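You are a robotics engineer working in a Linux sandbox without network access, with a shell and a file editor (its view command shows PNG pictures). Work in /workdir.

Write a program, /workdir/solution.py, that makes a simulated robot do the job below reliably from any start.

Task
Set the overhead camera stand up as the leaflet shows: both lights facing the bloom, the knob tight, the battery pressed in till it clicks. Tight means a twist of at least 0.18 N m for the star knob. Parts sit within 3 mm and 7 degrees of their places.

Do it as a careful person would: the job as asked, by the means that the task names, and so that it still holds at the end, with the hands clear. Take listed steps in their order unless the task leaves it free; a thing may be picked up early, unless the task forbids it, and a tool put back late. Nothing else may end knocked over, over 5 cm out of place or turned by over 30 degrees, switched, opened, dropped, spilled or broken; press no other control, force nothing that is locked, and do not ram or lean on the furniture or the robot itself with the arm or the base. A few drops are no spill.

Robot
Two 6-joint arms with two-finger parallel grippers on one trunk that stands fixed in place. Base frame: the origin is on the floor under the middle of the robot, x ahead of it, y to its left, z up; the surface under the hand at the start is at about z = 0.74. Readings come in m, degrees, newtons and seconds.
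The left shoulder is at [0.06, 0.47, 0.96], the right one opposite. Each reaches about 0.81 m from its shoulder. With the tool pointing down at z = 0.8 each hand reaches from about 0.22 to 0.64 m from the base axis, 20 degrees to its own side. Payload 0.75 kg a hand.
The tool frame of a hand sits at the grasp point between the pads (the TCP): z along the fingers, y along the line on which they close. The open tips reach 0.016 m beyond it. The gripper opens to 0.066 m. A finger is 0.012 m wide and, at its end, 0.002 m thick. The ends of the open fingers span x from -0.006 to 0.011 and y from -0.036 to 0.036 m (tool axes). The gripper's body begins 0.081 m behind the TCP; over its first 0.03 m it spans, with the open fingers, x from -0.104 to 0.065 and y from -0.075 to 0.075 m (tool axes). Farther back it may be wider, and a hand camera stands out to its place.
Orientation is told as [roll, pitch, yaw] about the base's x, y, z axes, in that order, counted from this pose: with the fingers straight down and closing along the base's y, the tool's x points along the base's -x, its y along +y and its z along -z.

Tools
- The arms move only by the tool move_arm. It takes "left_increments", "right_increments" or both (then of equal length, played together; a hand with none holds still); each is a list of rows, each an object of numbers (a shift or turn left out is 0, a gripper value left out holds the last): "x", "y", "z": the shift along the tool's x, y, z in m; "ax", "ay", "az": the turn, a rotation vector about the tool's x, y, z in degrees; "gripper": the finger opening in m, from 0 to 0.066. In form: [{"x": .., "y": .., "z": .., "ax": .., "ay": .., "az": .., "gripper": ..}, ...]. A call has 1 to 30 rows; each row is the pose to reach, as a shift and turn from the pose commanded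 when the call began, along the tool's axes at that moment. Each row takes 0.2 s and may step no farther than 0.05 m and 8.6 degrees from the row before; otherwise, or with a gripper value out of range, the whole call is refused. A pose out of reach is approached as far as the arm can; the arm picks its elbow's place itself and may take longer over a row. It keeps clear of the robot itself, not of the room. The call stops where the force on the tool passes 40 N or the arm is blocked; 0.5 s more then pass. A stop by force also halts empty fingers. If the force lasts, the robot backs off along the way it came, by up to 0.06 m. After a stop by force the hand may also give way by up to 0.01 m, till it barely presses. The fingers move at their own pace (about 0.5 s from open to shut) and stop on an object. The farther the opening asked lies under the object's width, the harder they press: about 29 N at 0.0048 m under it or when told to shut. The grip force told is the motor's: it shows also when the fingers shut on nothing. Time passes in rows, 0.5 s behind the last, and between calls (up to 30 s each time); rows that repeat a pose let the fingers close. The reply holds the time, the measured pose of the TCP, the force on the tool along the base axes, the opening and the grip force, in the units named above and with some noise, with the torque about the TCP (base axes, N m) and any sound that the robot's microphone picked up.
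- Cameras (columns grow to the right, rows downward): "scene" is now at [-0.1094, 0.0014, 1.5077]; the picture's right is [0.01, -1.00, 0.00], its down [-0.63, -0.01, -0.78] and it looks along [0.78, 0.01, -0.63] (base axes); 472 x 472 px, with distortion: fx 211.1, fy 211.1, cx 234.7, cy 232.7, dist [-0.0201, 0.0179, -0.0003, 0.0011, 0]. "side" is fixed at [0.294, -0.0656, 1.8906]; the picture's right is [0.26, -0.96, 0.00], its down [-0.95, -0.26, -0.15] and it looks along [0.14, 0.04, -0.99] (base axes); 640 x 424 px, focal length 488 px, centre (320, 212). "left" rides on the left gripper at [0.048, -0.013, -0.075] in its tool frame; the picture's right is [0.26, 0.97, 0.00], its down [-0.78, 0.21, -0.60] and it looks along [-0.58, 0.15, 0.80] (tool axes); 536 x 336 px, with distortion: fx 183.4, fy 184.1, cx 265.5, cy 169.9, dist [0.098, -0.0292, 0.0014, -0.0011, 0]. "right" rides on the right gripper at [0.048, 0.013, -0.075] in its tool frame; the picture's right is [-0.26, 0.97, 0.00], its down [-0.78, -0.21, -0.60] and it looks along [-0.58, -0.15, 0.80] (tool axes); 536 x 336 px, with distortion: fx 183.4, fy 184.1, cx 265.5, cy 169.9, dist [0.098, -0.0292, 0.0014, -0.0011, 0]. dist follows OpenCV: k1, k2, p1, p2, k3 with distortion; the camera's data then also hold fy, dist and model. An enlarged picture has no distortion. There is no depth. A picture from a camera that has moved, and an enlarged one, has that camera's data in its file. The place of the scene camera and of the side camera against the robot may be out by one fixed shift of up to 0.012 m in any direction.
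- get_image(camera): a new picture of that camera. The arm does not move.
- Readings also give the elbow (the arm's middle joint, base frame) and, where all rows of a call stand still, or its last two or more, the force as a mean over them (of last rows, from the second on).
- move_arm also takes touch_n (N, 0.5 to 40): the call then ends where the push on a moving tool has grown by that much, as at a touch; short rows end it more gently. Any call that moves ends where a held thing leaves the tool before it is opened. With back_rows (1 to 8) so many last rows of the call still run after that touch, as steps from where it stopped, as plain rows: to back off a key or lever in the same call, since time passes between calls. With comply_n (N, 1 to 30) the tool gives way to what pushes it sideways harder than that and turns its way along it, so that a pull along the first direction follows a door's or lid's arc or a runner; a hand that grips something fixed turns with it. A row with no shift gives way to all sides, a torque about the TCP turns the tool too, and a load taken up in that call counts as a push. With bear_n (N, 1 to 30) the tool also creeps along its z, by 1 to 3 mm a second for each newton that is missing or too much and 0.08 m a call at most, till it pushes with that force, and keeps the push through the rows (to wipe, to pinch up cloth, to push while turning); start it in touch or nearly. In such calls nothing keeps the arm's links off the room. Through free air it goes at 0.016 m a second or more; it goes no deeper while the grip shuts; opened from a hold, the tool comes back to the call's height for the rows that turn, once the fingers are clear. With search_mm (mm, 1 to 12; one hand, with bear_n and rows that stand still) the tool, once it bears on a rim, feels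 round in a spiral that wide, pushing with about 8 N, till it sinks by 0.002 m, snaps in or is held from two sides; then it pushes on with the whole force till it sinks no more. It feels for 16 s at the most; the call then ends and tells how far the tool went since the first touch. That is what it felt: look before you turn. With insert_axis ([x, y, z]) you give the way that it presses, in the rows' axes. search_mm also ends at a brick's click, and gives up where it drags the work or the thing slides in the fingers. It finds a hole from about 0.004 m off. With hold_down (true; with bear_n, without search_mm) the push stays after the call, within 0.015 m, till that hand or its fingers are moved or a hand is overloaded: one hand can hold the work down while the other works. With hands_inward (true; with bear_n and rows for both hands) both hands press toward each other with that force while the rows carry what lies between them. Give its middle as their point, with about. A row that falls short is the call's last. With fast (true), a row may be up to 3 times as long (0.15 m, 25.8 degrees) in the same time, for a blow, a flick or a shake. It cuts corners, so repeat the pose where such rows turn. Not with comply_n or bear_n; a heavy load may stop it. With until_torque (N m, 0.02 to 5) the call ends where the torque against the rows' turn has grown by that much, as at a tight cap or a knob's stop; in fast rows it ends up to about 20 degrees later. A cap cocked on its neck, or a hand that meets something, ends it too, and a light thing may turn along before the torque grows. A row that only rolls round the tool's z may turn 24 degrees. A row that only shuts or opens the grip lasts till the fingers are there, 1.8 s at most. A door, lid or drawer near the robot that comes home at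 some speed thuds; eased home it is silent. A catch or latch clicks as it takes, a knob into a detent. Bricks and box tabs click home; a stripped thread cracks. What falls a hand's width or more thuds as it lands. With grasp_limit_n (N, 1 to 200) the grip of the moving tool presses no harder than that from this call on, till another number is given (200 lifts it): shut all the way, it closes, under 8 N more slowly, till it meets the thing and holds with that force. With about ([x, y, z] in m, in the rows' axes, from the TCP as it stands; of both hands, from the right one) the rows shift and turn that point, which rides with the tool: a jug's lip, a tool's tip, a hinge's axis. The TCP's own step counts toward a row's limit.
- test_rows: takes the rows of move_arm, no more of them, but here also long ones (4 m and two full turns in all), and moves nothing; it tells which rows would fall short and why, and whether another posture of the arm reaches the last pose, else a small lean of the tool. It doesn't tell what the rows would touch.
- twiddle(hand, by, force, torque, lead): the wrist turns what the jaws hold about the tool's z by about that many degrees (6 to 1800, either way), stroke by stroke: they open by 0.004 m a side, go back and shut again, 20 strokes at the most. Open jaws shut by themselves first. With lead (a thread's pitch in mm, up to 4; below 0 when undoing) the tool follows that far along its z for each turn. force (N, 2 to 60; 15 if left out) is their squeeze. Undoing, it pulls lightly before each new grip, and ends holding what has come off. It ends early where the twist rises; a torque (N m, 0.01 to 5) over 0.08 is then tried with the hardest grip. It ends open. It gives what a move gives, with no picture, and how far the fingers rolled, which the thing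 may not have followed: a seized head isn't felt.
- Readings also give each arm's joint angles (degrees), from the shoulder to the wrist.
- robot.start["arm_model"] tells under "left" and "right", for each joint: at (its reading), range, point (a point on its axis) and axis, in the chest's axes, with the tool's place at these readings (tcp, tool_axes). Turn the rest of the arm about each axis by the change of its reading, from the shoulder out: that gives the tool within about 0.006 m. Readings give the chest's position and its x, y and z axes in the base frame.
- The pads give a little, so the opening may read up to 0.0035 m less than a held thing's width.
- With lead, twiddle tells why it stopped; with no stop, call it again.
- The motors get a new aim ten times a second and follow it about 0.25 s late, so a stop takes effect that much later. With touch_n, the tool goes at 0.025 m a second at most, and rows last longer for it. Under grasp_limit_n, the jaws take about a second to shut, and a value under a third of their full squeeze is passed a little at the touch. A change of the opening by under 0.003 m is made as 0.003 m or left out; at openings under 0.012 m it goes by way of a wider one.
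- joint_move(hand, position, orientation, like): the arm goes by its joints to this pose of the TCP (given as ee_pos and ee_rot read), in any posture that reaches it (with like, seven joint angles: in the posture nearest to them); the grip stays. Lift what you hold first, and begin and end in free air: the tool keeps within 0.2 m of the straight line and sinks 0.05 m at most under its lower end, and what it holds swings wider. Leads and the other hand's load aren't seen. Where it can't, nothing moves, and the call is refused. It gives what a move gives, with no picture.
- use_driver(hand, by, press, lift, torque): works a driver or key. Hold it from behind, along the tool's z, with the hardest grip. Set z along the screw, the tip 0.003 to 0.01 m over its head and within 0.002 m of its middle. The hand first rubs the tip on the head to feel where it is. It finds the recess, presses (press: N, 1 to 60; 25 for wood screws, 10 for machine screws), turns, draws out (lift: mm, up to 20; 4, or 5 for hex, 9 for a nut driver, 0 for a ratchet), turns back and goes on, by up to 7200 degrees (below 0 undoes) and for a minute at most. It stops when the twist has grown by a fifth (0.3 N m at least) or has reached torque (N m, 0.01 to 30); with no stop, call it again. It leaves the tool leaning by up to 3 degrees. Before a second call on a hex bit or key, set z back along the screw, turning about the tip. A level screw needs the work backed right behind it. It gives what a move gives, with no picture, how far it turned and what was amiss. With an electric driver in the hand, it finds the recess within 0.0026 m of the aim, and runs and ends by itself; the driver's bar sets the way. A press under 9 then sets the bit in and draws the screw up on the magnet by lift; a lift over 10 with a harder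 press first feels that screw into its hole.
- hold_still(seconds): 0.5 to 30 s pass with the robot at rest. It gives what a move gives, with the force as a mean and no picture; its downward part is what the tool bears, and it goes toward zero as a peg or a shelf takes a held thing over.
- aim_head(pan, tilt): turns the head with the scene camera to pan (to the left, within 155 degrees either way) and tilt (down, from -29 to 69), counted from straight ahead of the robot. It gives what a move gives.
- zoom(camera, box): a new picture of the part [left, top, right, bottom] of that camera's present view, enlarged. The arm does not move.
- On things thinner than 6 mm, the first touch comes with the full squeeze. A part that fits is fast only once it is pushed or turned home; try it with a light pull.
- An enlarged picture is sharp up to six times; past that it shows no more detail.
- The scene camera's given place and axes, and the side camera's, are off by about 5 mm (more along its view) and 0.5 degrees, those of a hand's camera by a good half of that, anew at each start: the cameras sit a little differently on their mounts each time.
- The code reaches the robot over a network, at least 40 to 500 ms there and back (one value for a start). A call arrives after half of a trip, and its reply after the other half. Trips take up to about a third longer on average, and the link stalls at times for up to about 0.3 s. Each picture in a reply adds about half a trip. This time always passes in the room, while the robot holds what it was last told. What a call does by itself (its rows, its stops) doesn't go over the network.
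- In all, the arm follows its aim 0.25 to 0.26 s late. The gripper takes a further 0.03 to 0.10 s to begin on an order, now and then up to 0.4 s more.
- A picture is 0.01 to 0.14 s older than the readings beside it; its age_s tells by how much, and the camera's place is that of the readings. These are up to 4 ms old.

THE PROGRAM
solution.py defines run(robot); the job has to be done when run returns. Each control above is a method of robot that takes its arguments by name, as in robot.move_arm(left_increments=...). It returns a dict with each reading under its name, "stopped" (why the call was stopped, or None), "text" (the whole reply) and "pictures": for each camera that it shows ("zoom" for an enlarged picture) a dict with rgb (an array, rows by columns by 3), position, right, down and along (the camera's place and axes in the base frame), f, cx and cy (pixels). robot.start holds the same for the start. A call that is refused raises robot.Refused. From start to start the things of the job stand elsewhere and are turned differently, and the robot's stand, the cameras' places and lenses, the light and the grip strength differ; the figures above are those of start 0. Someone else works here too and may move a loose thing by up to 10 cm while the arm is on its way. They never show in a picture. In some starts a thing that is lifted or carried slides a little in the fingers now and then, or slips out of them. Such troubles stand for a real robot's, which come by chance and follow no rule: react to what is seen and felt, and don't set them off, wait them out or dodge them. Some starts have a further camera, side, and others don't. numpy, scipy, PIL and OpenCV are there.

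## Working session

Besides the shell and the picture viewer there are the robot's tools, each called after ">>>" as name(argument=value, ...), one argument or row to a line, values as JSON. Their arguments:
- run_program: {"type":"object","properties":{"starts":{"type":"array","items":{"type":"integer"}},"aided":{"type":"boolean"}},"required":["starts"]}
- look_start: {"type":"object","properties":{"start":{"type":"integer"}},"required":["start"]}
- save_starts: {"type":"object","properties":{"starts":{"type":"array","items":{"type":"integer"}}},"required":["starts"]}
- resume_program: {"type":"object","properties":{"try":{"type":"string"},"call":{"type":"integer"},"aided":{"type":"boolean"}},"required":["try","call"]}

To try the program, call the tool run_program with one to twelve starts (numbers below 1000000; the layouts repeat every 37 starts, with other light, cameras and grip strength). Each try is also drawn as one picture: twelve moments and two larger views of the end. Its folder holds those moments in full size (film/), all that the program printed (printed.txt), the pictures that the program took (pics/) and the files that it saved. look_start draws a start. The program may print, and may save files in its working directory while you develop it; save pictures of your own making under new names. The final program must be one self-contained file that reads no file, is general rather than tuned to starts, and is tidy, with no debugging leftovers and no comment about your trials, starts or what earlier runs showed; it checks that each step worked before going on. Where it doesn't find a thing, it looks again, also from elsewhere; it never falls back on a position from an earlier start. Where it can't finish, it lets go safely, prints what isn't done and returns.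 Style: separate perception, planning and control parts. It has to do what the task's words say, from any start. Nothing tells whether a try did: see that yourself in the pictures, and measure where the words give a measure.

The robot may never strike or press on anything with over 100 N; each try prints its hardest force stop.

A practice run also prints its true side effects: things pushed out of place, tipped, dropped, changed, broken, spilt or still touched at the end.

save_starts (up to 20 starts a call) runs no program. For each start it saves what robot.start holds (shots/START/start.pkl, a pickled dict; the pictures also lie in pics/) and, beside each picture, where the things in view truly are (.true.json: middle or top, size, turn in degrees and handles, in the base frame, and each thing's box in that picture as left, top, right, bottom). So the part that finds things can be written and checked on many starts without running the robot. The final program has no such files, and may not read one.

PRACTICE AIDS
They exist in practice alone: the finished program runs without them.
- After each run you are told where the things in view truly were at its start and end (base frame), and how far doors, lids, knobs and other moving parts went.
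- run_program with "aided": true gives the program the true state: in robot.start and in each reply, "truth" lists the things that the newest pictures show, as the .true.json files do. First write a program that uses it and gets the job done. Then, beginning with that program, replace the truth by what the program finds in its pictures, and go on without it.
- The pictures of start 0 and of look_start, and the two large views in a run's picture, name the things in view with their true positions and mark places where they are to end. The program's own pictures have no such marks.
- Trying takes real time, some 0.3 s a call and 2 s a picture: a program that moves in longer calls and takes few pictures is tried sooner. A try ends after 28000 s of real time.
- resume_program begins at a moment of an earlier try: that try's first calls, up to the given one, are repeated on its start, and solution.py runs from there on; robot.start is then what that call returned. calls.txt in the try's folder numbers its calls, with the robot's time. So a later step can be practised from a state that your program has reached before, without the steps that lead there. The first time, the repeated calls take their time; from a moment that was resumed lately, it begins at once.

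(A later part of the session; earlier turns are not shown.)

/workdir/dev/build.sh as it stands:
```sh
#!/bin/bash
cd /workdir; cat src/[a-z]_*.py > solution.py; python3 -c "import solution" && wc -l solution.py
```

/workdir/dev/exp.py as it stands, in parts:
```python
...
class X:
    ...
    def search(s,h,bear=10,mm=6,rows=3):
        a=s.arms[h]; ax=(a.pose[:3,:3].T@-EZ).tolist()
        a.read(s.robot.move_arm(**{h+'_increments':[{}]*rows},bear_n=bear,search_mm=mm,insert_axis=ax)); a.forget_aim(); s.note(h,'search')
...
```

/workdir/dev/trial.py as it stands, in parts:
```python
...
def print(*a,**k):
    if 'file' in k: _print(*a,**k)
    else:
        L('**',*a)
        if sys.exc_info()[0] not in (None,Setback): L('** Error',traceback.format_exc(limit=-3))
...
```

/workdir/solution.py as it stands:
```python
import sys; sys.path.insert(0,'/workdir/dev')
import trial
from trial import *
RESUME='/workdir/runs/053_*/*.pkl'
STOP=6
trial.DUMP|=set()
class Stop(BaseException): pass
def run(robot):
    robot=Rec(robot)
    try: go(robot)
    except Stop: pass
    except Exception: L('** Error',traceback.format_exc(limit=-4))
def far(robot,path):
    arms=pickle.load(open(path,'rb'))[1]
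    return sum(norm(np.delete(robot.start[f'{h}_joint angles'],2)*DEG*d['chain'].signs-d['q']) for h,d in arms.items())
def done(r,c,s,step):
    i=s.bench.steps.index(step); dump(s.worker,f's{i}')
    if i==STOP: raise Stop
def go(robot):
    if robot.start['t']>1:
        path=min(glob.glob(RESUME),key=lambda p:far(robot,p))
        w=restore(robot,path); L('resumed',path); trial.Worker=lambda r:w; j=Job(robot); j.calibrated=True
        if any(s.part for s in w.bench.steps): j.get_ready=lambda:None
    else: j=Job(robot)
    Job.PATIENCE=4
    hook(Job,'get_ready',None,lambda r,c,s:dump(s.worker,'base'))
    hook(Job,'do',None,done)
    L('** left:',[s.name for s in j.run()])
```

```bash
cd /workdir; dev/build.sh; cat > dev/unused.py <<'EOF'
import ast,collections,re
src=open('/workdir/solution.py').read(); t=ast.parse(src)
uses=collections.Counter()
for n in ast.walk(t):
    if isinstance(n,ast.Name) and isinstance(n.ctx,ast.Load): uses[n.id]+=1
    if isinstance(n,ast.Attribute) and isinstance(n.ctx,ast.Load): uses[n.attr]+=1
    if isinstance(n,ast.keyword) and n.arg: uses['kw:'+n.arg]+=1
for n in ast.walk(t):
    if isinstance(n,(ast.FunctionDef,ast.ClassDef)) and not uses[n.name] and not n.name.startswith('__'): print('def',n.name,n.lineno)
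    if isinstance(n,(ast.Import,ast.ImportFrom)):
        for a in n.names:
            if not uses[(a.asname or a.name).split('.')[0]]: print('import',a.name)
    if isinstance(n,ast.Attribute) and isinstance(n.ctx,ast.Store) and not uses[n.attr]: print('attr',n.attr,n.lineno)
    if isinstance(n,ast.Name) and isinstance(n.ctx,ast.Store) and not uses[n.id] and n.id!='_': print('name',n.id,n.lineno)
    if isinstance(n,ast.FunctionDef):
        loads={m.id for m in ast.walk(n) if isinstance(m,ast.Name) and isinstance(m.ctx,ast.Load)}
        for a in n.args.args+n.args.kwonlyargs:
            if a.arg not in loads and a.arg not in('self','cls'): print('arg',n.name,a.arg,n.lineno)
        for m in ast.walk(n):
            if isinstance(m,ast.Name) and isinstance(m.ctx,ast.Store) and m.id not in loads and m.id!='_': print('local',n.name,m.id,m.lineno)
print('longest',max(map(len,src.splitlines())), sum(len(l)>140 for l in src.splitlines()))
print([l.strip()[:100] for l in src.splitlines() if re.search(r'\b(trial|start \d|debug|TODO|truth|open\(|pickle|runs?\b)',l) and ('#' in l or '"""' in l or 'open(' in l)])
EOF
python3 dev/unused.py; cat src/a_geometry.py src/f_arm_model.py
```

```text
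2823 solution.py
arg _tool arm 1697
attr skin_area 345
longest 144 1
['"""What is known of a sort of part. Its z runs up from its foot as it sits in the finished stand."""', 'scatter, so two joints do the aiming, with a run-up from above, and then the shoulder alone does the', '"""Places the column by the loose boom, which shows far better: it runs from its socket through the ']
"""Sets up the overhead camera stand: finds every part, turns it upright if need be, and fits it in the leaflet's order."""
import copy
import functools
import itertools
from dataclasses import dataclass, field, replace

import cv2
import numpy as np
from scipy import sparse
from scipy.linalg import block_diag
from scipy.sparse.csgraph import dijkstra
from scipy.spatial import ConvexHull, cKDTree
from scipy.spatial.transform import Rotation

# ======================================================================================================================
# Geometry: poses are 4 x 4 matrices, lengths are metres
# ======================================================================================================================

MM = 0.001
DEG = np.pi / 180
TABLE = 0.74
EX, EY, EZ = np.eye(3)
inv = np.linalg.inv
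norm = np.linalg.norm


def unit(v):
    return v / np.maximum(norm(v, axis=-1, keepdims=True), 1e-12)


def rot(vector):
    return cv2.Rodrigues(np.asarray(vector, float))[0]


def rotvec(R):
    return Rotation.from_matrix(R[:3, :3]).as_rotvec()


def rx(a):
    c, s = np.cos(a), np.sin(a)
    return np.array([[1, 0, 0], [0, c, -s], [0, s, c]])


def ry(a):
    c, s = np.cos(a), np.sin(a)
    return np.array([[c, 0, s], [0, 1, 0], [-s, 0, c]])


def rz(a):
    c, s = np.cos(a), np.sin(a)
    return np.array([[c, -s, 0], [s, c, 0], [0, 0, 1]])


def frame(R=None, p=(0, 0, 0)):
    T = np.eye(4)
    if R is not None:
        T[:3, :3] = R
    T[:3, 3] = p
    return T


def frames(rotations, positions):
    T = np.tile(np.eye(4), (len(rotations), 1, 1))
    T[:, :3, :3], T[:, :3, 3] = rotations, positions
    return T


def apply(T, points):
    return points @ T[:3, :3].T + T[:3, 3]


def apply_all(poses, points):
    """The same points under each of many poses."""
    return points @ poses[:, :3, :3].transpose(0, 2, 1) + poses[:, None, :3, 3]


def at(*millimetres, turn=0.0):
    return frame(rz(turn), np.array(millimetres) * MM)


def moved(T, shift):
    T = T.copy()
    T[..., :3, 3] += shift
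    return T


def backed(T, distance):
    """T drawn back along its own z."""
    return moved(T, -distance * T[..., :3, 2])


def nudged(T, step):
    """T shifted by step[:3] and turned about its own origin by step[3:], both along the outer axes."""
    return frame(rot(step[3:]) @ T[:3, :3], T[:3, 3] + step[:3])


def offset(A, B):
    """The step that nudges A onto B."""
    return np.r_[B[:3, 3] - A[:3, 3], rotvec(B[:3, :3] @ A[:3, :3].T)]


def swing(a, b):
    """The least rotation that takes direction a to direction b."""
    axis = np.cross(a, b)
    if norm(axis) < 1e-9 and a @ b < 0:
        return rot(np.pi * unit(np.cross(a, EX if abs(a[0]) < 0.9 else EY)))
    return rot(unit(axis) * np.arctan2(norm(axis), a @ b))


def angle(a, b):
    return np.arctan2(norm(np.cross(a, b)), a @ b)


def heading(T):
    return np.arctan2(T[1, 0] - T[0, 1], T[0, 0] + T[1, 1])


def wrap(a, period=2 * np.pi):
    return (a + period / 2) % period - period / 2


def ramp(value, zero, one):
    return np.clip((value - zero) / (one - zero), 0, 1)


def directions(count):
    """Unit vectors spread evenly over the sphere."""
    z, turn = 1 - (2 * np.arange(count) + 1) / count, np.arange(count) * np.pi * (3 - np.sqrt(5))
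    return np.c_[np.sqrt(1 - z * z) * np.cos(turn), np.sqrt(1 - z * z) * np.sin(turn), z]


def thinned(points, spacing):
    return points[np.unique(np.round(points / spacing), axis=0, return_index=True)[1]]


class Setback(Exception):
    """A step went wrong and has to be tried again."""


# ======================================================================================================================
# The robot's model: kinematics and calibration
# ======================================================================================================================

HANDS = ('left', 'right')
DOWNWARD = np.diag([-1.0, 1.0, -1.0])
OPEN = 0.066
FINGERTIP = np.array([3, 0, 16]) * MM
UPPER_ARM = Shape(25).lofted([(40, (-35, 35), (-50, 50)), (330, (-35, 90), (-50, 50))]).finish(60)
FOREARM = Shape(25).lofted([(-32, (-35, 270), (-42, 42)), (38, (-35, 270), (-42, 42))]).finish(60)


@functools.lru_cache
def hand_shape(gap_mm, fingers_only=False):
    """The gripper in the tool's frame, with some room to spare around everything but the fingers."""
    shape = Shape(4)
    for side in (-1, 1):
        sections = ((16, (-3, 9), (0, 2)), (-40, (-23, 22), (6.5, 24)), (-57, (-29, 27), (8.5, 27)), (-72, (-24, 18), (8.5, 27)))
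        shape.lofted([(z, xs, side * (np.array(ys) + gap_mm / 2)) for z, xs, ys in sections])
    if not fingers_only:
        shape.spacing = 10 * MM
        shape.lofted([(z, (-36, 29), (-79, 79)) for z in (-68, -104)])
        shape.lofted([(z, (-40, 36), (-36, 36)) for z in (-104, -225)])
        shape.lofted([(z, xs, (-27, 27)) for z, xs in ((-63, (48, 54)), (-77, (25, 69)), (-92, (25, 56)))])
        shape.lofted([(z, xs, (-25, 25)) for z, xs in ((-88, (-101, -95)), (-108, (-108, -36)), (-124, (-113, -36)),
                                                       (-140, (-80, -36)))])
    return shape.finish(120)


def hand_with(gap, fingers_only=False):
    return hand_shape(int(round(np.clip(gap, 0, OPEN) / MM)), fingers_only)


class Chain:
    """One arm's kinematics. Joint angles are radians about z, y, y, x, y, x; the wrist is always kept bent one way."""

    UPPER, LOWER, HAND = np.array([0.06, 0, 0.3]), 0.3, 0.2
    TOOL_AXES = np.array([[0.0, 0, 1], [0, 1, 0], [-1, 0, 0]])
    LOW = np.array([-165, -95, 22, -168, 14, -168]) * DEG
    HIGH = np.array([165, 66, 145, 168, 120, 168]) * DEG

    def __init__(self, start, hand):
        model, chest = start['arm_model'][hand], np.array(start['chest position'])
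        self.shoulder = chest + model['point'][1]
        self.stops = np.delete(model['range'], 2, 0).T * DEG + [[DEG], [-DEG]]
        self.signs = np.array([-1, 1, 1, -1, 1, -1]) if model['axis'][0][2] < 0 else np.ones(6)
        tool = frame(Rotation.from_matrix(np.array(model['tool_axes']).T).as_matrix(), chest + model['tcp'])
        self.told_mount = inv(tool) @ View.of(start['pictures'][hand]).pose
        self.adjust(np.zeros(17))

    def adjust(self, errors):
        """Takes on six joint offsets, a nudge of the camera on its mount, and a shift and tilt of the whole arm."""
        self.offsets = errors[:6].copy()
        self.mount = self.told_mount @ nudged(np.eye(4), errors[6:12])
        self.stand = frame(rot([*errors[15:17], 0]), self.shoulder + errors[12:15]) @ frame(p=-self.shoulder)

    def links(self, q):
        """The elbow, the wrist, the forearm's axes and the tool's pose at the given angles."""
        upper = rz(q[0]) @ ry(q[1])
        elbow = self.shoulder + upper @ self.UPPER
        fore = upper @ ry(q[2] - np.pi / 2) @ rx(q[3])
        wrist = elbow + self.LOWER * fore[:, 0]
        hand = fore @ ry(q[4]) @ rx(q[5])
        return elbow, wrist, fore, frame(hand @ self.TOOL_AXES, wrist + self.HAND * hand[:, 0])

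    def told(self, q):
        """The tool's pose as the robot reckons it."""
        return self.links(q)[3]

    def tool(self, q):
        """The tool's true pose."""
        return self.stand @ self.links(q + self.offsets)[3]

    def camera(self, q):
        return self.tool(q) @ self.mount

    def jacobian(self, q):
        elbow, wrist, fore, tool = self.links(q)
        side = rz(q[0])[:, 1]
        axes = np.array([EZ, side, side, fore[:, 0], fore[:, 1], tool[:3, 2]])
        points = np.array([self.shoulder, self.shoulder, elbow, wrist, wrist, wrist])
        return np.vstack([np.cross(axes, tool[:3, 3] - points).T, axes.T])

    def solve_all(self, poses, slack=0.0):
        """The joint readings that truly put the tool at each of the poses; NaN where there are none."""
        poses = inv(self.stand) @ poses
        x, y, z = (poses[:, :3, 3] - self.HAND * poses[:, :3, 2] - self.shoulder).T
        upper, distance = norm(self.UPPER), np.sqrt(x * x + y * y + z * z)
        bend = (upper ** 2 + self.LOWER ** 2 - distance ** 2) / (2 * upper * self.LOWER)
        lift = (upper ** 2 + distance ** 2 - self.LOWER ** 2) / (2 * upper * distance)
        crook = np.arctan2(self.UPPER[0], self.UPPER[2])
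        waist = np.arctan2(y, x)
        shoulder = np.arctan2(np.hypot(x, y), z) - np.arccos(np.clip(lift, -1, 1)) - crook
        elbow = np.pi - np.arccos(np.clip(bend, -1, 1)) + crook
        slope = shoulder + elbow - np.pi / 2
        ahead = np.stack([np.cos(waist) * np.cos(slope), np.sin(waist) * np.cos(slope), -np.sin(slope)], 1)
        side = np.stack([-np.sin(waist), np.cos(waist), 0 * waist], 1)
        W = np.stack([ahead, side, np.cross(ahead, side)], 1) @ poses[:, :3, :3] @ self.TOOL_AXES.T
        q = np.stack([waist, shoulder, elbow, np.arctan2(W[:, 1, 0], -W[:, 2, 0]), np.arccos(np.clip(W[:, 0, 0], -1, 1)),
                      np.arctan2(W[:, 0, 1], W[:, 0, 2])], 1) - self.offsets
        q[(bend <= -1) | ~self.allows(q, slack)] = np.nan
        return q

    def solve(self, pose, slack=0.0):
        q = self.solve_all(pose[None], slack)[0]
        return None if np.isnan(q[0]) else q

    def allows(self, q, slack=0.0):
        """Whether the joints are in their ranges, and the bracket on the gripper stays off the forearm."""
        bent = q[..., 4] + 42 * DEG * ramp(-np.cos(q[..., 5]), 0.3, 0.9) > 142 * DEG + slack
        low, high = np.clip([self.LOW - slack, self.HIGH + slack], *self.stops)
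        return (q > low).all(-1) & (q < high).all(-1) & ~bent

    def strain(self, q):
        """A cost that grows as joints near their limits, and is endless where there are no angles."""
        slack = np.minimum(q - self.LOW, self.HIGH - q)
        cost = (ramp(slack, np.array([10, 10, 28, 20, 20, 20]) * DEG, 0) ** 2).sum(-1) + 0.1 * (q[..., [3, 5]] ** 2).sum(-1) / 4
        return np.where(np.isnan(cost), np.inf, cost)

    def bodies(self, q, gap):
        """The hand and the forearm as (shape, pose) pairs."""
        elbow, _, fore, tool = self.links(q + self.offsets)
        return [(hand_with(gap), self.stand @ tool), (FOREARM, self.stand @ frame(fore, elbow))]

    def upper_arm(self, q):
        return UPPER_ARM, frame(rz(q[0]) @ ry(q[1]), self.shoulder)

    def sharpened(self, q, told):
        """Joint angles that agree with the noisy joint readings and with the much steadier reading of the tool."""
        weights = 1 / np.repeat([0.1 * MM, 0.06 * DEG], 3) ** 2
        for _ in range(2):
            J = self.jacobian(q)
            q = q + np.linalg.solve(J.T * weights @ J + np.eye(6) / (0.15 * DEG) ** 2,
                                    J.T * weights @ offset(self.told(q), told))
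        return q


class Calibration:
    """Finds the errors of both arms and of the scene camera from sightings of the slabs, which lie flat on the table."""

    ARM = np.r_[np.array([2, 2, 2, 4, 3, 3]) * DEG, [1.5 * MM] * 3, [0.2 * DEG] * 3, np.array([5, 3, 3]) * MM, [0.4 * DEG] * 2]
    SPREADS = np.r_[ARM, ARM, [8 * MM] * 3, [0.6 * DEG] * 3, [0.05, 0.05, 0.2] * 3]
    FIELDS = dict(zip((*HANDS, 'scene', *SLABS), np.split(np.arange(49), [17, 34, 40, 43, 46])))

    def __init__(self, chains, bench):
        self.chains, self.bench, self.sightings = chains, bench, []
        self.first_guesses = {name: bench[name].pose for name in SLABS}
        self.values = np.zeros(len(self.SPREADS))
        self._hand_out()

    @property
    def scene_error(self):
        return self.values[self.FIELDS['scene']]

    def add(self, camera, source, slab, view, fit):
        """Takes in one sighting; its source is the arm's joint angles, or the told pose of the scene camera."""
        lever = np.eye(6)
        lever[:3, 3:] = np.cross(fit.pose[:3, 3] - view.eye, np.eye(3))
        doubt = 2 * inv(fit.information + spread(0.05, 0.5)) + lever @ inv(spread(0.3 * MM, 0.08 * DEG)) @ lever.T
        self.sightings.append((camera, source, slab, inv(view.pose) @ fit.pose, np.linalg.cholesky(inv(doubt)).T))
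        for _ in range(3):
            information, pull = np.diag(self.SPREADS ** -2.0), -self.values / self.SPREADS ** 2
            for sighting in self.sightings:
                index = np.r_[self.FIELDS[sighting[0]], self.FIELDS[sighting[2]]]
                error = self._error(self.values, *sighting)
                J = np.array([self._error(self.values + step, *sighting) - error for step in 1e-6 * np.eye(49)[index]]) / 1e-6
                weight = 1 / (1 + (error ** 2).mean() / 4)
                information[np.ix_(index, index)] += weight * J @ J.T
                pull[index] -= weight * J @ error
            self.values += np.linalg.solve(information, pull)
        self._hand_out()

    def agreeing(self, camera):
        """How many of a camera's sightings agree with the outcome."""
        return sum((self._error(self.values, *sighting) ** 2).mean() < 6 for sighting in self.sightings if sighting[0] == camera)

    def _slab(self, values, name):
        x, y, turn = values[self.FIELDS[name]]
        return nudged(self.first_guesses[name], np.array([x, y, 0, 0, 0, turn]))

    def _error(self, values, camera, source, slab, seen, whitening):
        if camera in HANDS:
            self.chains[camera].adjust(values[self.FIELDS[camera]])
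            pose = self.chains[camera].camera(source)
        else:
            pose = nudged(source, values[self.FIELDS[camera]])
        return whitening @ offset(self._slab(values, slab), pose @ seen)

    def _hand_out(self):
        for hand, chain in self.chains.items():
            chain.adjust(self.values[self.FIELDS[hand]])
        for name in SLABS:
            self.bench[name].pose = self._slab(self.values, name)
```

```bash
cd /workdir; sed -n 1,202p src/e_search.py; sed -n 266,272p src/e_search.py; sed -n 295,400p src/e_search.py
```

```text
# ======================================================================================================================
# Perception: finding the table, the slabs on it and the loose parts
# ======================================================================================================================

class Overhead:
    """A layer of a view as seen from straight above, on a grid that can be turned about its middle."""

    CELL, HALF, MIDDLE = 4 * MM, 230, np.array([0.45, 0.0])

    def __init__(self, view, layer, z=TABLE):
        cells = np.stack(np.meshgrid(*[np.arange(2 * self.HALF + 1)] * 2, indexing='ij'), -1)
        pixels = view.project(np.dstack([self.places(cells), np.full(cells.shape[:2], z)]))
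        self.grid = cv2.remap(cv2.GaussianBlur(layer, (0, 0), 1.5), pixels.astype(np.float32), None, cv2.INTER_LINEAR,
                              borderMode=cv2.BORDER_REPLICATE)

    def places(self, cells, turn=0.0):
        return self.MIDDLE + (np.asarray(cells) - self.HALF) * self.CELL @ rz(turn)[:2, :2].T

    def cells(self, places):
        return np.clip(np.round((places[..., :2] - self.MIDDLE) / self.CELL).astype(int) + self.HALF, 0, 2 * self.HALF)

    def turned(self, turn):
        matrix = cv2.getRotationMatrix2D((self.HALF, self.HALF), -turn / DEG, 1)
        return cv2.warpAffine(self.grid, matrix, self.grid.shape, borderMode=cv2.BORDER_REPLICATE)

    def rises(self, turn, axis):
        """Where the layer steps up (1) or down (-1) along an axis of the turned grid."""
        grid = self.turned(turn)
        return np.clip((np.roll(grid, -1, axis) - np.roll(grid, 1, axis)) / 0.2, -1, 1)

    def rectangles(self, size, count):
        """The poses of the rectangles of that size whose outlines stand out best."""
        length, width = np.round(np.array(size) / self.CELL / 2).astype(int)
        found = []
        for turn in np.arange(0, 180, 2) * DEG:
            ends, sides = cv2.blur(self.rises(turn, 0), (2 * width + 1, 1)), cv2.blur(self.rises(turn, 1), (1, 2 * length + 1))
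            score = np.roll(ends, length, 0) - np.roll(ends, -length, 0) + np.roll(sides, width, 1) - np.roll(sides, -width, 1)
            for _ in range(2):
                cell = np.unravel_index(score.argmax(), score.shape)
                found.append((score[cell], frame(rz(turn), [*self.places(cell, turn), TABLE])))
                cv2.circle(score, (int(cell[1]), int(cell[0])), int(width), 0, -1)
        poses = []
        for _, pose in sorted(found, key=lambda entry: -entry[0]):
            if all(norm(offset(pose, other)[:3]) > 0.02 or abs(wrap(heading(pose) - heading(other), np.pi)) > 0.3 for other in poses):
                poses.append(pose)
                if len(poses) == count:
                    break
        return poses


def disc(radius):
    return cv2.getStructuringElement(cv2.MORPH_ELLIPSE, (2 * int(radius) + 1,) * 2)


def bulk(layer, radius):
    """Those areas of a layer that are wider than any loose part."""
    small = cv2.resize(layer, None, fx=8 / radius, fy=8 / radius, interpolation=cv2.INTER_AREA)
    small = cv2.morphologyEx(cv2.morphologyEx(small, cv2.MORPH_CLOSE, disc(3)), cv2.MORPH_OPEN, disc(8))
    return cv2.resize(cv2.dilate(small, disc(3)), layer.shape[::-1])


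class Bench:
    """What is known of the table and of all that stands on it."""

    def __init__(self):
        self.slabs = {name: Thing(name) for name in SLABS}
        self.parts = [Thing(name) for name, _, _ in LEAFLET]
        self.steps = [Step(name, self[parent], place) for name, parent, place in LEAFLET]
        self.front = self.wall = self.leaflet = self.bare = None

    def __getitem__(self, name):
        return self.slabs.get(name) or next(part for part in self.parts if part.name == name)

    def things(self, but=()):
        return [thing for thing in [*self.slabs.values(), *self.parts] if thing.pose is not None and thing not in but]

    def bodies(self, but=()):
        return [(thing.shape, thing.pose) for thing in self.things(but)]

    def loose(self, but=()):
        """The parts whose places are known and that are not fitted yet."""
        return [part for part in self.parts if part.pose is not None and not part.parent and part not in but]

    def neighbours(self, part, pose, within):
        """The loose parts that are within a distance of a part at a pose, the nearest first."""
        gaps = {other: clearance([(other.shape, other.pose)], [(part.shape, pose)]) for other in self.loose([part])}
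        return sorted((other for other in gaps if gaps[other] < within), key=gaps.get)

    def burdens(self, part):
        """The loose parts that would be raised or toppled if a part were lifted."""
        def gap(other, lift):
            return clearance([(other.shape, other.pose)], [(part.shape, moved(part.pose, lift * EZ))])

        return [other for other in self.neighbours(part, part.pose, 0.02)
                if min(gap(other, lift) for lift in (0.006, 0.012, 0.02, 0.03, 0.04)) < min(gap(other, 0), 0) - 1.5 * MM]

    def riders(self, thing):
        """All the parts that are fitted on a thing."""
        return [rider for part in self.parts if part.parent is thing for rider in [part, *self.riders(part)]]

    def shift(self, thing, pose):
        """Moves a thing together with all that is fitted on it."""
        for rider in self.riders(thing):
            rider.pose = pose @ inv(thing.pose) @ rider.pose
        thing.pose = pose

    def ground(self, points, margin=0.0):
        """The height of the table, or of the slab on it, under each point."""
        heights = np.full(points.shape[:-1], TABLE)
        for slab in self.slabs.values():
            if slab.pose is not None:
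                top = slab.shape.solids[0].corners.max(0) + (margin, margin, 0)
                local = (points[..., :2] - slab.pose[:2, 3]) @ slab.pose[:2, :2]
                heights[(np.abs(local[..., 0]) < top[0]) & (np.abs(local[..., 1]) < top[1])] = TABLE + top[2]
        return heights

    def heights(self, shape, poses):
        """How far a shape is above the ground at each of the poses."""
        points = apply_all(poses, shape.outline)
        return (points[..., 2] - self.ground(points, -2 * MM)).min(1)

    def inside(self, points):
        """How far the points lie from the table's front edge and from the wall."""
        return np.minimum(points[..., 0] - self.front, points[..., 1] - self.wall)

    def holders(self, name):
        return [self.slabs[board].pose @ place for board, place in HOLDERS.get(name, ()) if self.slabs[board].pose is not None]

    def clutter(self, but):
        """Points on the table, in plan, that nothing should be put on: parts, rims, holes, cloths."""
        points = [apply(thing.pose, thing.shape.edge_points if thing.name in BOARDS else thing.shape.cloud) for thing in self.things(but)]
        points += [pose[None, :3, 3] for name in HOLDERS for pose in self.holders(name)]
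        covered = self.bare.places(np.argwhere(cv2.morphologyEx((self.bare.grid < 0.5).astype(np.uint8), cv2.MORPH_OPEN, disc(6))))
        return np.vstack([np.vstack(points)[:, :2], covered[self.ground(covered) == TABLE][::3]])

    def foreign(self, view):
        """Which pixels show something off the table, or the leaflet."""
        pixels = np.stack(np.meshgrid(*(np.arange(0, n, 8) for n in view.size)), -1) + 3.5
        points = view.on_level(pixels, TABLE)
        off = (self.inside(points) < 0.004) | (points[..., 1] > 0.66) | (points[..., 0] > 0.95)
        off = np.kron(off, np.ones((8, 8), bool))[:view.size[1], :view.size[0]]
        return off | view.silhouette([(self.leaflet, np.eye(4))] if self.leaflet else [])


def find_table(view, bench):
    """Finds the table's front edge, the wall at its right, the bare wood and the leaflet."""
    palette = view.palette
    bench.bare = Overhead(view, palette['wood'])
    places = bench.bare.places(np.stack(np.indices(bench.bare.grid.shape), -1))
    x, y = places[:, 0, 0], places[0, :, 1]
    rises = Overhead(view, palette['wood'] * (palette.tones[..., 2] + 1.5)).rises(0, 0)[:, np.abs(y) < 0.45]
    rises = np.percentile(rises, (30, 45, 60), axis=1).mean(0) * (x > 0.1) * (x < 0.34)
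    bench.front = x[rises >= 0.7 * rises.max()][-1]
    wooden = cv2.blur(bench.bare.grid, (3, 3))[(x > bench.front + 0.05) & (x < 0.95)] > 0.5
    bench.wall = np.median(y[wooden.argmax(1)])
    paper = (Overhead(view, palette['white']).grid > 0.5) & (bench.inside(places) > 0.03) & (y < 0.6)
    paper = (paper & (bench.ground(np.dstack([places, paper]), 0.02) == TABLE)).astype(np.uint8)
    paper = cv2.morphologyEx(cv2.morphologyEx(paper, cv2.MORPH_OPEN, disc(1)), cv2.MORPH_CLOSE, disc(2))
    outlines = cv2.findContours(paper, cv2.RETR_EXTERNAL, cv2.CHAIN_APPROX_SIMPLE)[0]
    sheet = places[cv2.morphologyEx(cv2.drawContours(paper, outlines, -1, 1, -1), cv2.MORPH_OPEN, disc(12)) > 0]
    if len(sheet):
        foot = cv2.convexHull((sheet[sheet[:, 0] < sheet[:, 0].min() + 0.15] / MM).astype(np.float32))
        heights = TABLE / MM + np.array([0, 270])
        bench.leaflet = Shape(30).prism(cv2.approxPolyDP(foot, 5, True)[:, 0], heights, 'white', lean=90).finish(100)


def flat(pose):
    return frame(rz(heading(pose)), [*pose[:2, 3], TABLE])


ON_TABLE = spread((15 * MM, 15 * MM, 0.3 * MM), (0.4 * DEG, 0.4 * DEG, 6 * DEG))


def find_slabs(view, bench):
    """Finds the base, which is greyer than all around it, and the two boards, which are lighter; says if it found all."""
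    palette = view.palette
    view = copy.copy(view)
    view.doubt = 0
    taken = []
    for name, slab in bench.slabs.items():
        top = slab.shape.solids[0].corners.max(0)
        layer = 0.4 * palette['plate'] if name == 'base' else palette.tones[..., 2] * palette['wood']
        poses = [pose @ frame(rz(half_turn)) for pose in Overhead(view, layer, TABLE + top[2]).rectangles(2 * top[:2], 6)
                 for half_turn in (0, np.pi) if 0.2 < pose[0, 3] < 0.7]
        if riders := bench.riders(slab):
            poses = [slab.pose] + [pose for pose in poses if pose[:3, 0] @ slab.pose[:3, 0] > 0.7]
        for pose in poses:
            covers = [(rider.shape, pose @ inv(slab.pose) @ rider.pose) for rider in riders]
            fit, = fit_edges([view], [Fit(slab.shape, pose, ON_TABLE)], covers, (5, 2.5, 1.5))
            taken.append((fit.support + 0.05 * (pose is slab.pose), name, flat(fit.pose)))
    found = {}
    for support, name, pose in sorted(taken, key=lambda entry: -entry[0]):
        if name not in found and support > 0.35 and all(norm(pose[:2, 3] - other[:2, 3]) > 0.17 for other in found.values()):
            found[name] = pose
    for name, pose in found.items():
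        if bench[name].pose is None or not bench[name].kind.same(pose, bench[name].pose, 2.5 * MM, 1 * DEG):
            bench.shift(bench[name], pose)
    return len(found) == len(SLABS)


            row, column = np.unravel_index(layer.argmax(), layer.shape)
            peaks.append((column - 0.5, row - 0.5))
            cv2.circle(layer, (int(column), int(row)), int(max(0.4 * self.shape.radius, 0.02) / self.PIXEL), 0, -1)
        heart = np.average(self.shape.skin, 0, (shares > 0.25 * shares.max())[self.index])
        return np.reshape(peaks, (-1, 2)) * self.views[0].size / (np.array(layer.shape[::-1]) - 2), heart


        scale, green = view.f * MM / view.local(head)[2], view.palette['stalk']
        corner = view.project(head) - 50 * scale
        layer = green - 0.6 * ramp(view.palette.tones[..., 2], -1.2, -0.6) * (1 - np.maximum(green, view.palette['petal']))
        layer = cv2.warpAffine(layer, np.c_[np.eye(2), -corner] / scale, (100, 100))
        covered = np.zeros((len(ways), 100, 100), bool)
        for depth, radius in beads:
            points = head - depth * MM * ways
            shown = np.flatnonzero(~view.hidden(points, covers))
            cells = (view.project(points[shown]) - corner)[:, None] / scale + np.argwhere(disc(radius)) - radius
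            cells = np.clip(np.round(cells), 0, 99).astype(int)
            covered[shown[:, None], cells[..., 1], cells[..., 0]] = True
        scores += covered.reshape(len(ways), -1) @ layer.ravel()
    way = ways[scores.argmax()]
    return pose if angle(way, ways[0]) < 8 * DEG else frame(swing(ways[0], way), head) @ moved(pose, -head)


def find_part(views, thing, bench, near=None, within=0.06, off_base=False):
    """Searches the views for a part, anywhere or near a point; gives the best fit and its score, or None and 0."""
    kind, shape, eye = thing.kind, thing.shape, views[0].eye
    others = bench.bodies([thing, *bench.slabs.values()]) + [(bench['base'].shape if off_base else SOCKETS, bench['base'].pose)]
    evidence = Evidence(views, thing, np.array([0.45, 0, TABLE]) if near is None else near, bench, others)
    pixels, heart = evidence.peaks(7 if near is None else 3)
    seeds, holders = views[0].on_level(pixels, TABLE + 0.012), bench.holders(thing.name)
    if near is not None:
        seeds = np.vstack([near, seeds[norm(seeds - near, axis=1) < within + norm(heart - shape.middle)]])
        holders = [pose for pose in holders if norm(apply(pose, shape.middle) - near) < within]
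    rests = np.array([twin[:3, :3].T @ rest for rest in kind.rests for twin in kind.twins()])

    def lowered(poses):
        """The poses moved along the line of sight till they lie on the ground."""
        for _ in range(2):
            sight = apply_all(poses, shape.middle[None])[:, 0] - eye
            poses = moved(poses, sight * (-bench.heights(shape, poses) / sight[:, 2])[:, None])
        return poses

    def score(poses):
        poses = lowered(poses) if len(views) == 1 else poses
        level = np.arccos(np.clip((poses[:, 2, :3] @ rests.T).max(1), -1, 1))
        height = bench.heights(shape, poses)
        odd = 0.15 * np.minimum(level, 0.8) + 3 * np.minimum(np.abs(height), 0.05) + 20 * np.maximum(-height - 3 * MM, 0)
        return poses, evidence.scores(poses, 3) - odd - disbelief(poses)

    def disbelief(poses):
        middles = apply_all(poses, shape.middle[None])[:, 0]
        return sum((0.4 * (norm(middles - mirage, axis=1) < 0.04) for mirage in thing.mirages if near is None), 0 * middles[:, 0])

    starts = []
    for seed, rest in itertools.product(seeds, kind.lies):
        rotations = np.array([rz(turn) @ swing(rest, EZ) for turn in np.arange(36) * np.pi / 18])
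        poses = lowered(frames(rotations, seed - rotations @ heart))
        starts += list(poses[evidence.scores(poses, 3).reshape(4, 9).argmax(1) + 9 * np.arange(4)])
    candidates = []
    if starts:
        reach = max(0.25 * shape.radius, 7 * MM)
        poses, scores = climb(score, np.array(starts), heart, (reach, reach, 0.7 * reach), (0.25, 0.25, 0.3), 6, 16, 0.4)
        poses, scores = climb(score, poses[np.argsort(-scores)[:20]], heart, (reach / 2,) * 3, (0.25, 0.25, 0.25), 16, 20, 0.1)
        for pose in poses[np.argsort(-scores)]:
            if len(candidates) < 5 and not any(thing.kind.same(pose, other.pose, 3 * MM, 15 * DEG) for other in candidates):
                candidates.append(Fit(shape, pose, shifted_to(spread((5 * MM, 5 * MM, 2 * MM), 8 * DEG), pose[:3, :3] @ shape.middle)))
    if near is not None and thing.pose is not None:
        candidates.append(guess(thing, 3 * MM, 4 * DEG))
    loose = len(candidates)
    holders = sorted(holders, key=lambda pose: -evidence.scores(pose[None])[0])[:4]
    candidates += [Fit(shape, pose, spread(1.5 * MM, (1.5 * DEG, 1.5 * DEG, 8 * DEG))) for pose in holders]
    best = (None, 0)
    for i, candidate in enumerate(candidates):
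        fit, = fit_edges(views, [candidate], bench.bodies([thing]), (3, 1.5) if len(views) == 1 else (7, 4, 2))
        merit = evidence.merit(fit) + 0.25 * (i >= loose) - 0.1 * ramp((rests @ fit.pose[2, :3]).max(), 0, -1)
        merit -= disbelief(fit.pose[None])[0]
        if merit > best[1]:
            best = (fit, merit)
    return best


SEARCH_ORDER = ('boom', 'plinth', 'bloom', 'knob', 'column', 'counterweight', 'camera', 'battery', 'light', 'microphone')


def still_there(view, part, bench):
    """Whether a view of the whole table shows a part at the pose that is noted for it."""
    fit, = fit_edges([view], [guess(part, 2 * MM, 2 * DEG)], bench.bodies([part]), (3, 1.5))
    merit = Evidence([view], part, part.middle, bench).merit(fit)
    return merit > 0.45 and part.kind.same(fit.pose, part.pose, 4 * MM, 6 * DEG)


def find_parts(view, bench, parts):
    """Searches a view of the whole table for the parts, the plainest first; those that do not show get no pose."""
    parts = [part for part in parts if part.pose is None or not still_there(view, part, bench)]
    for part in parts:
        part.pose, part.examined = None, False
    for off_base, part in itertools.product((True, False), sorted(parts, key=lambda part: SEARCH_ORDER.index(part.name))):
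        if part.pose is None:
            fit, merit = find_part([view], part, bench, off_base=off_base)
            part.pose = fit.pose if merit > 0.1 else None
```

```bash
cd /workdir; sed -n 1690,1703p solution.py; grep -n "skin_area" -B6 -A3 src/b_shapes.py; grep -n "_tool(" src/*.py; awk 'length>140{print FILENAME": "FNR}' src/*.py
```

```text
        move = self._search(2 * self.CARRY + 1) if self.goal is not None else None
        if move is None:
            for poses in self._resting_poses(rests or self.kind.rests):
                self._add(poses)
            move = self._search(30)
        return move

    def _tool(self, station, arm, twin, grip):
        return np.asarray(self.stations)[station] @ self.tools[twin, grip]

    def _add(self, poses):
        """Adds stations that differ only by a level shift and turn, with all their links that are within reach."""
        final = self.goal is not None and len(self.stations) == 1
        usable = np.array([(tools[:, 2, :3] @ ABOUT_HAND.T).min(1) + tools[:, 2, 3] > TABLE for tools in poses[0] @ self.tools])
202-        points = faces[face, 0] + np.einsum('nk,nkd->nd', weights, faces[face, 1:] - faces[face, :1])
203-        normals, colours = normals[face], colours[face]
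204-        for low, high, colour in self.patches:
205-            colours[((points >= low - 1e-5) & (points <= high + 1e-5)).all(1)] = colour
206-        outer = self.distance(points + 0.2 * MM * normals) > 0
207-        self.skin, self.skin_normals, self.skin_colours = points[outer], normals[outer], colours[outer]
208:        self.skin_area = areas[-1] / samples
209-        self.cloud = thinned(np.vstack(cloud + [self.skin]), 3.5 * MM)
210-        self.outline = np.vstack([self.corners, self.skin[::8]])
211-        return self
src/g_planning.py:181:            alike = np.einsum('nij,ij->n', self._tool(*self.links.T)[:, :3, 1:3], tool[:3, 1:3]) > 1.95
src/g_planning.py:195:    def _tool(self, station, arm, twin, grip):
src/g_planning.py:277:        chain, tool, width = self.arms[arm].chain, self._tool(*self.links[link]), self.grips[grip].width
src/d_vision.py: 159
```

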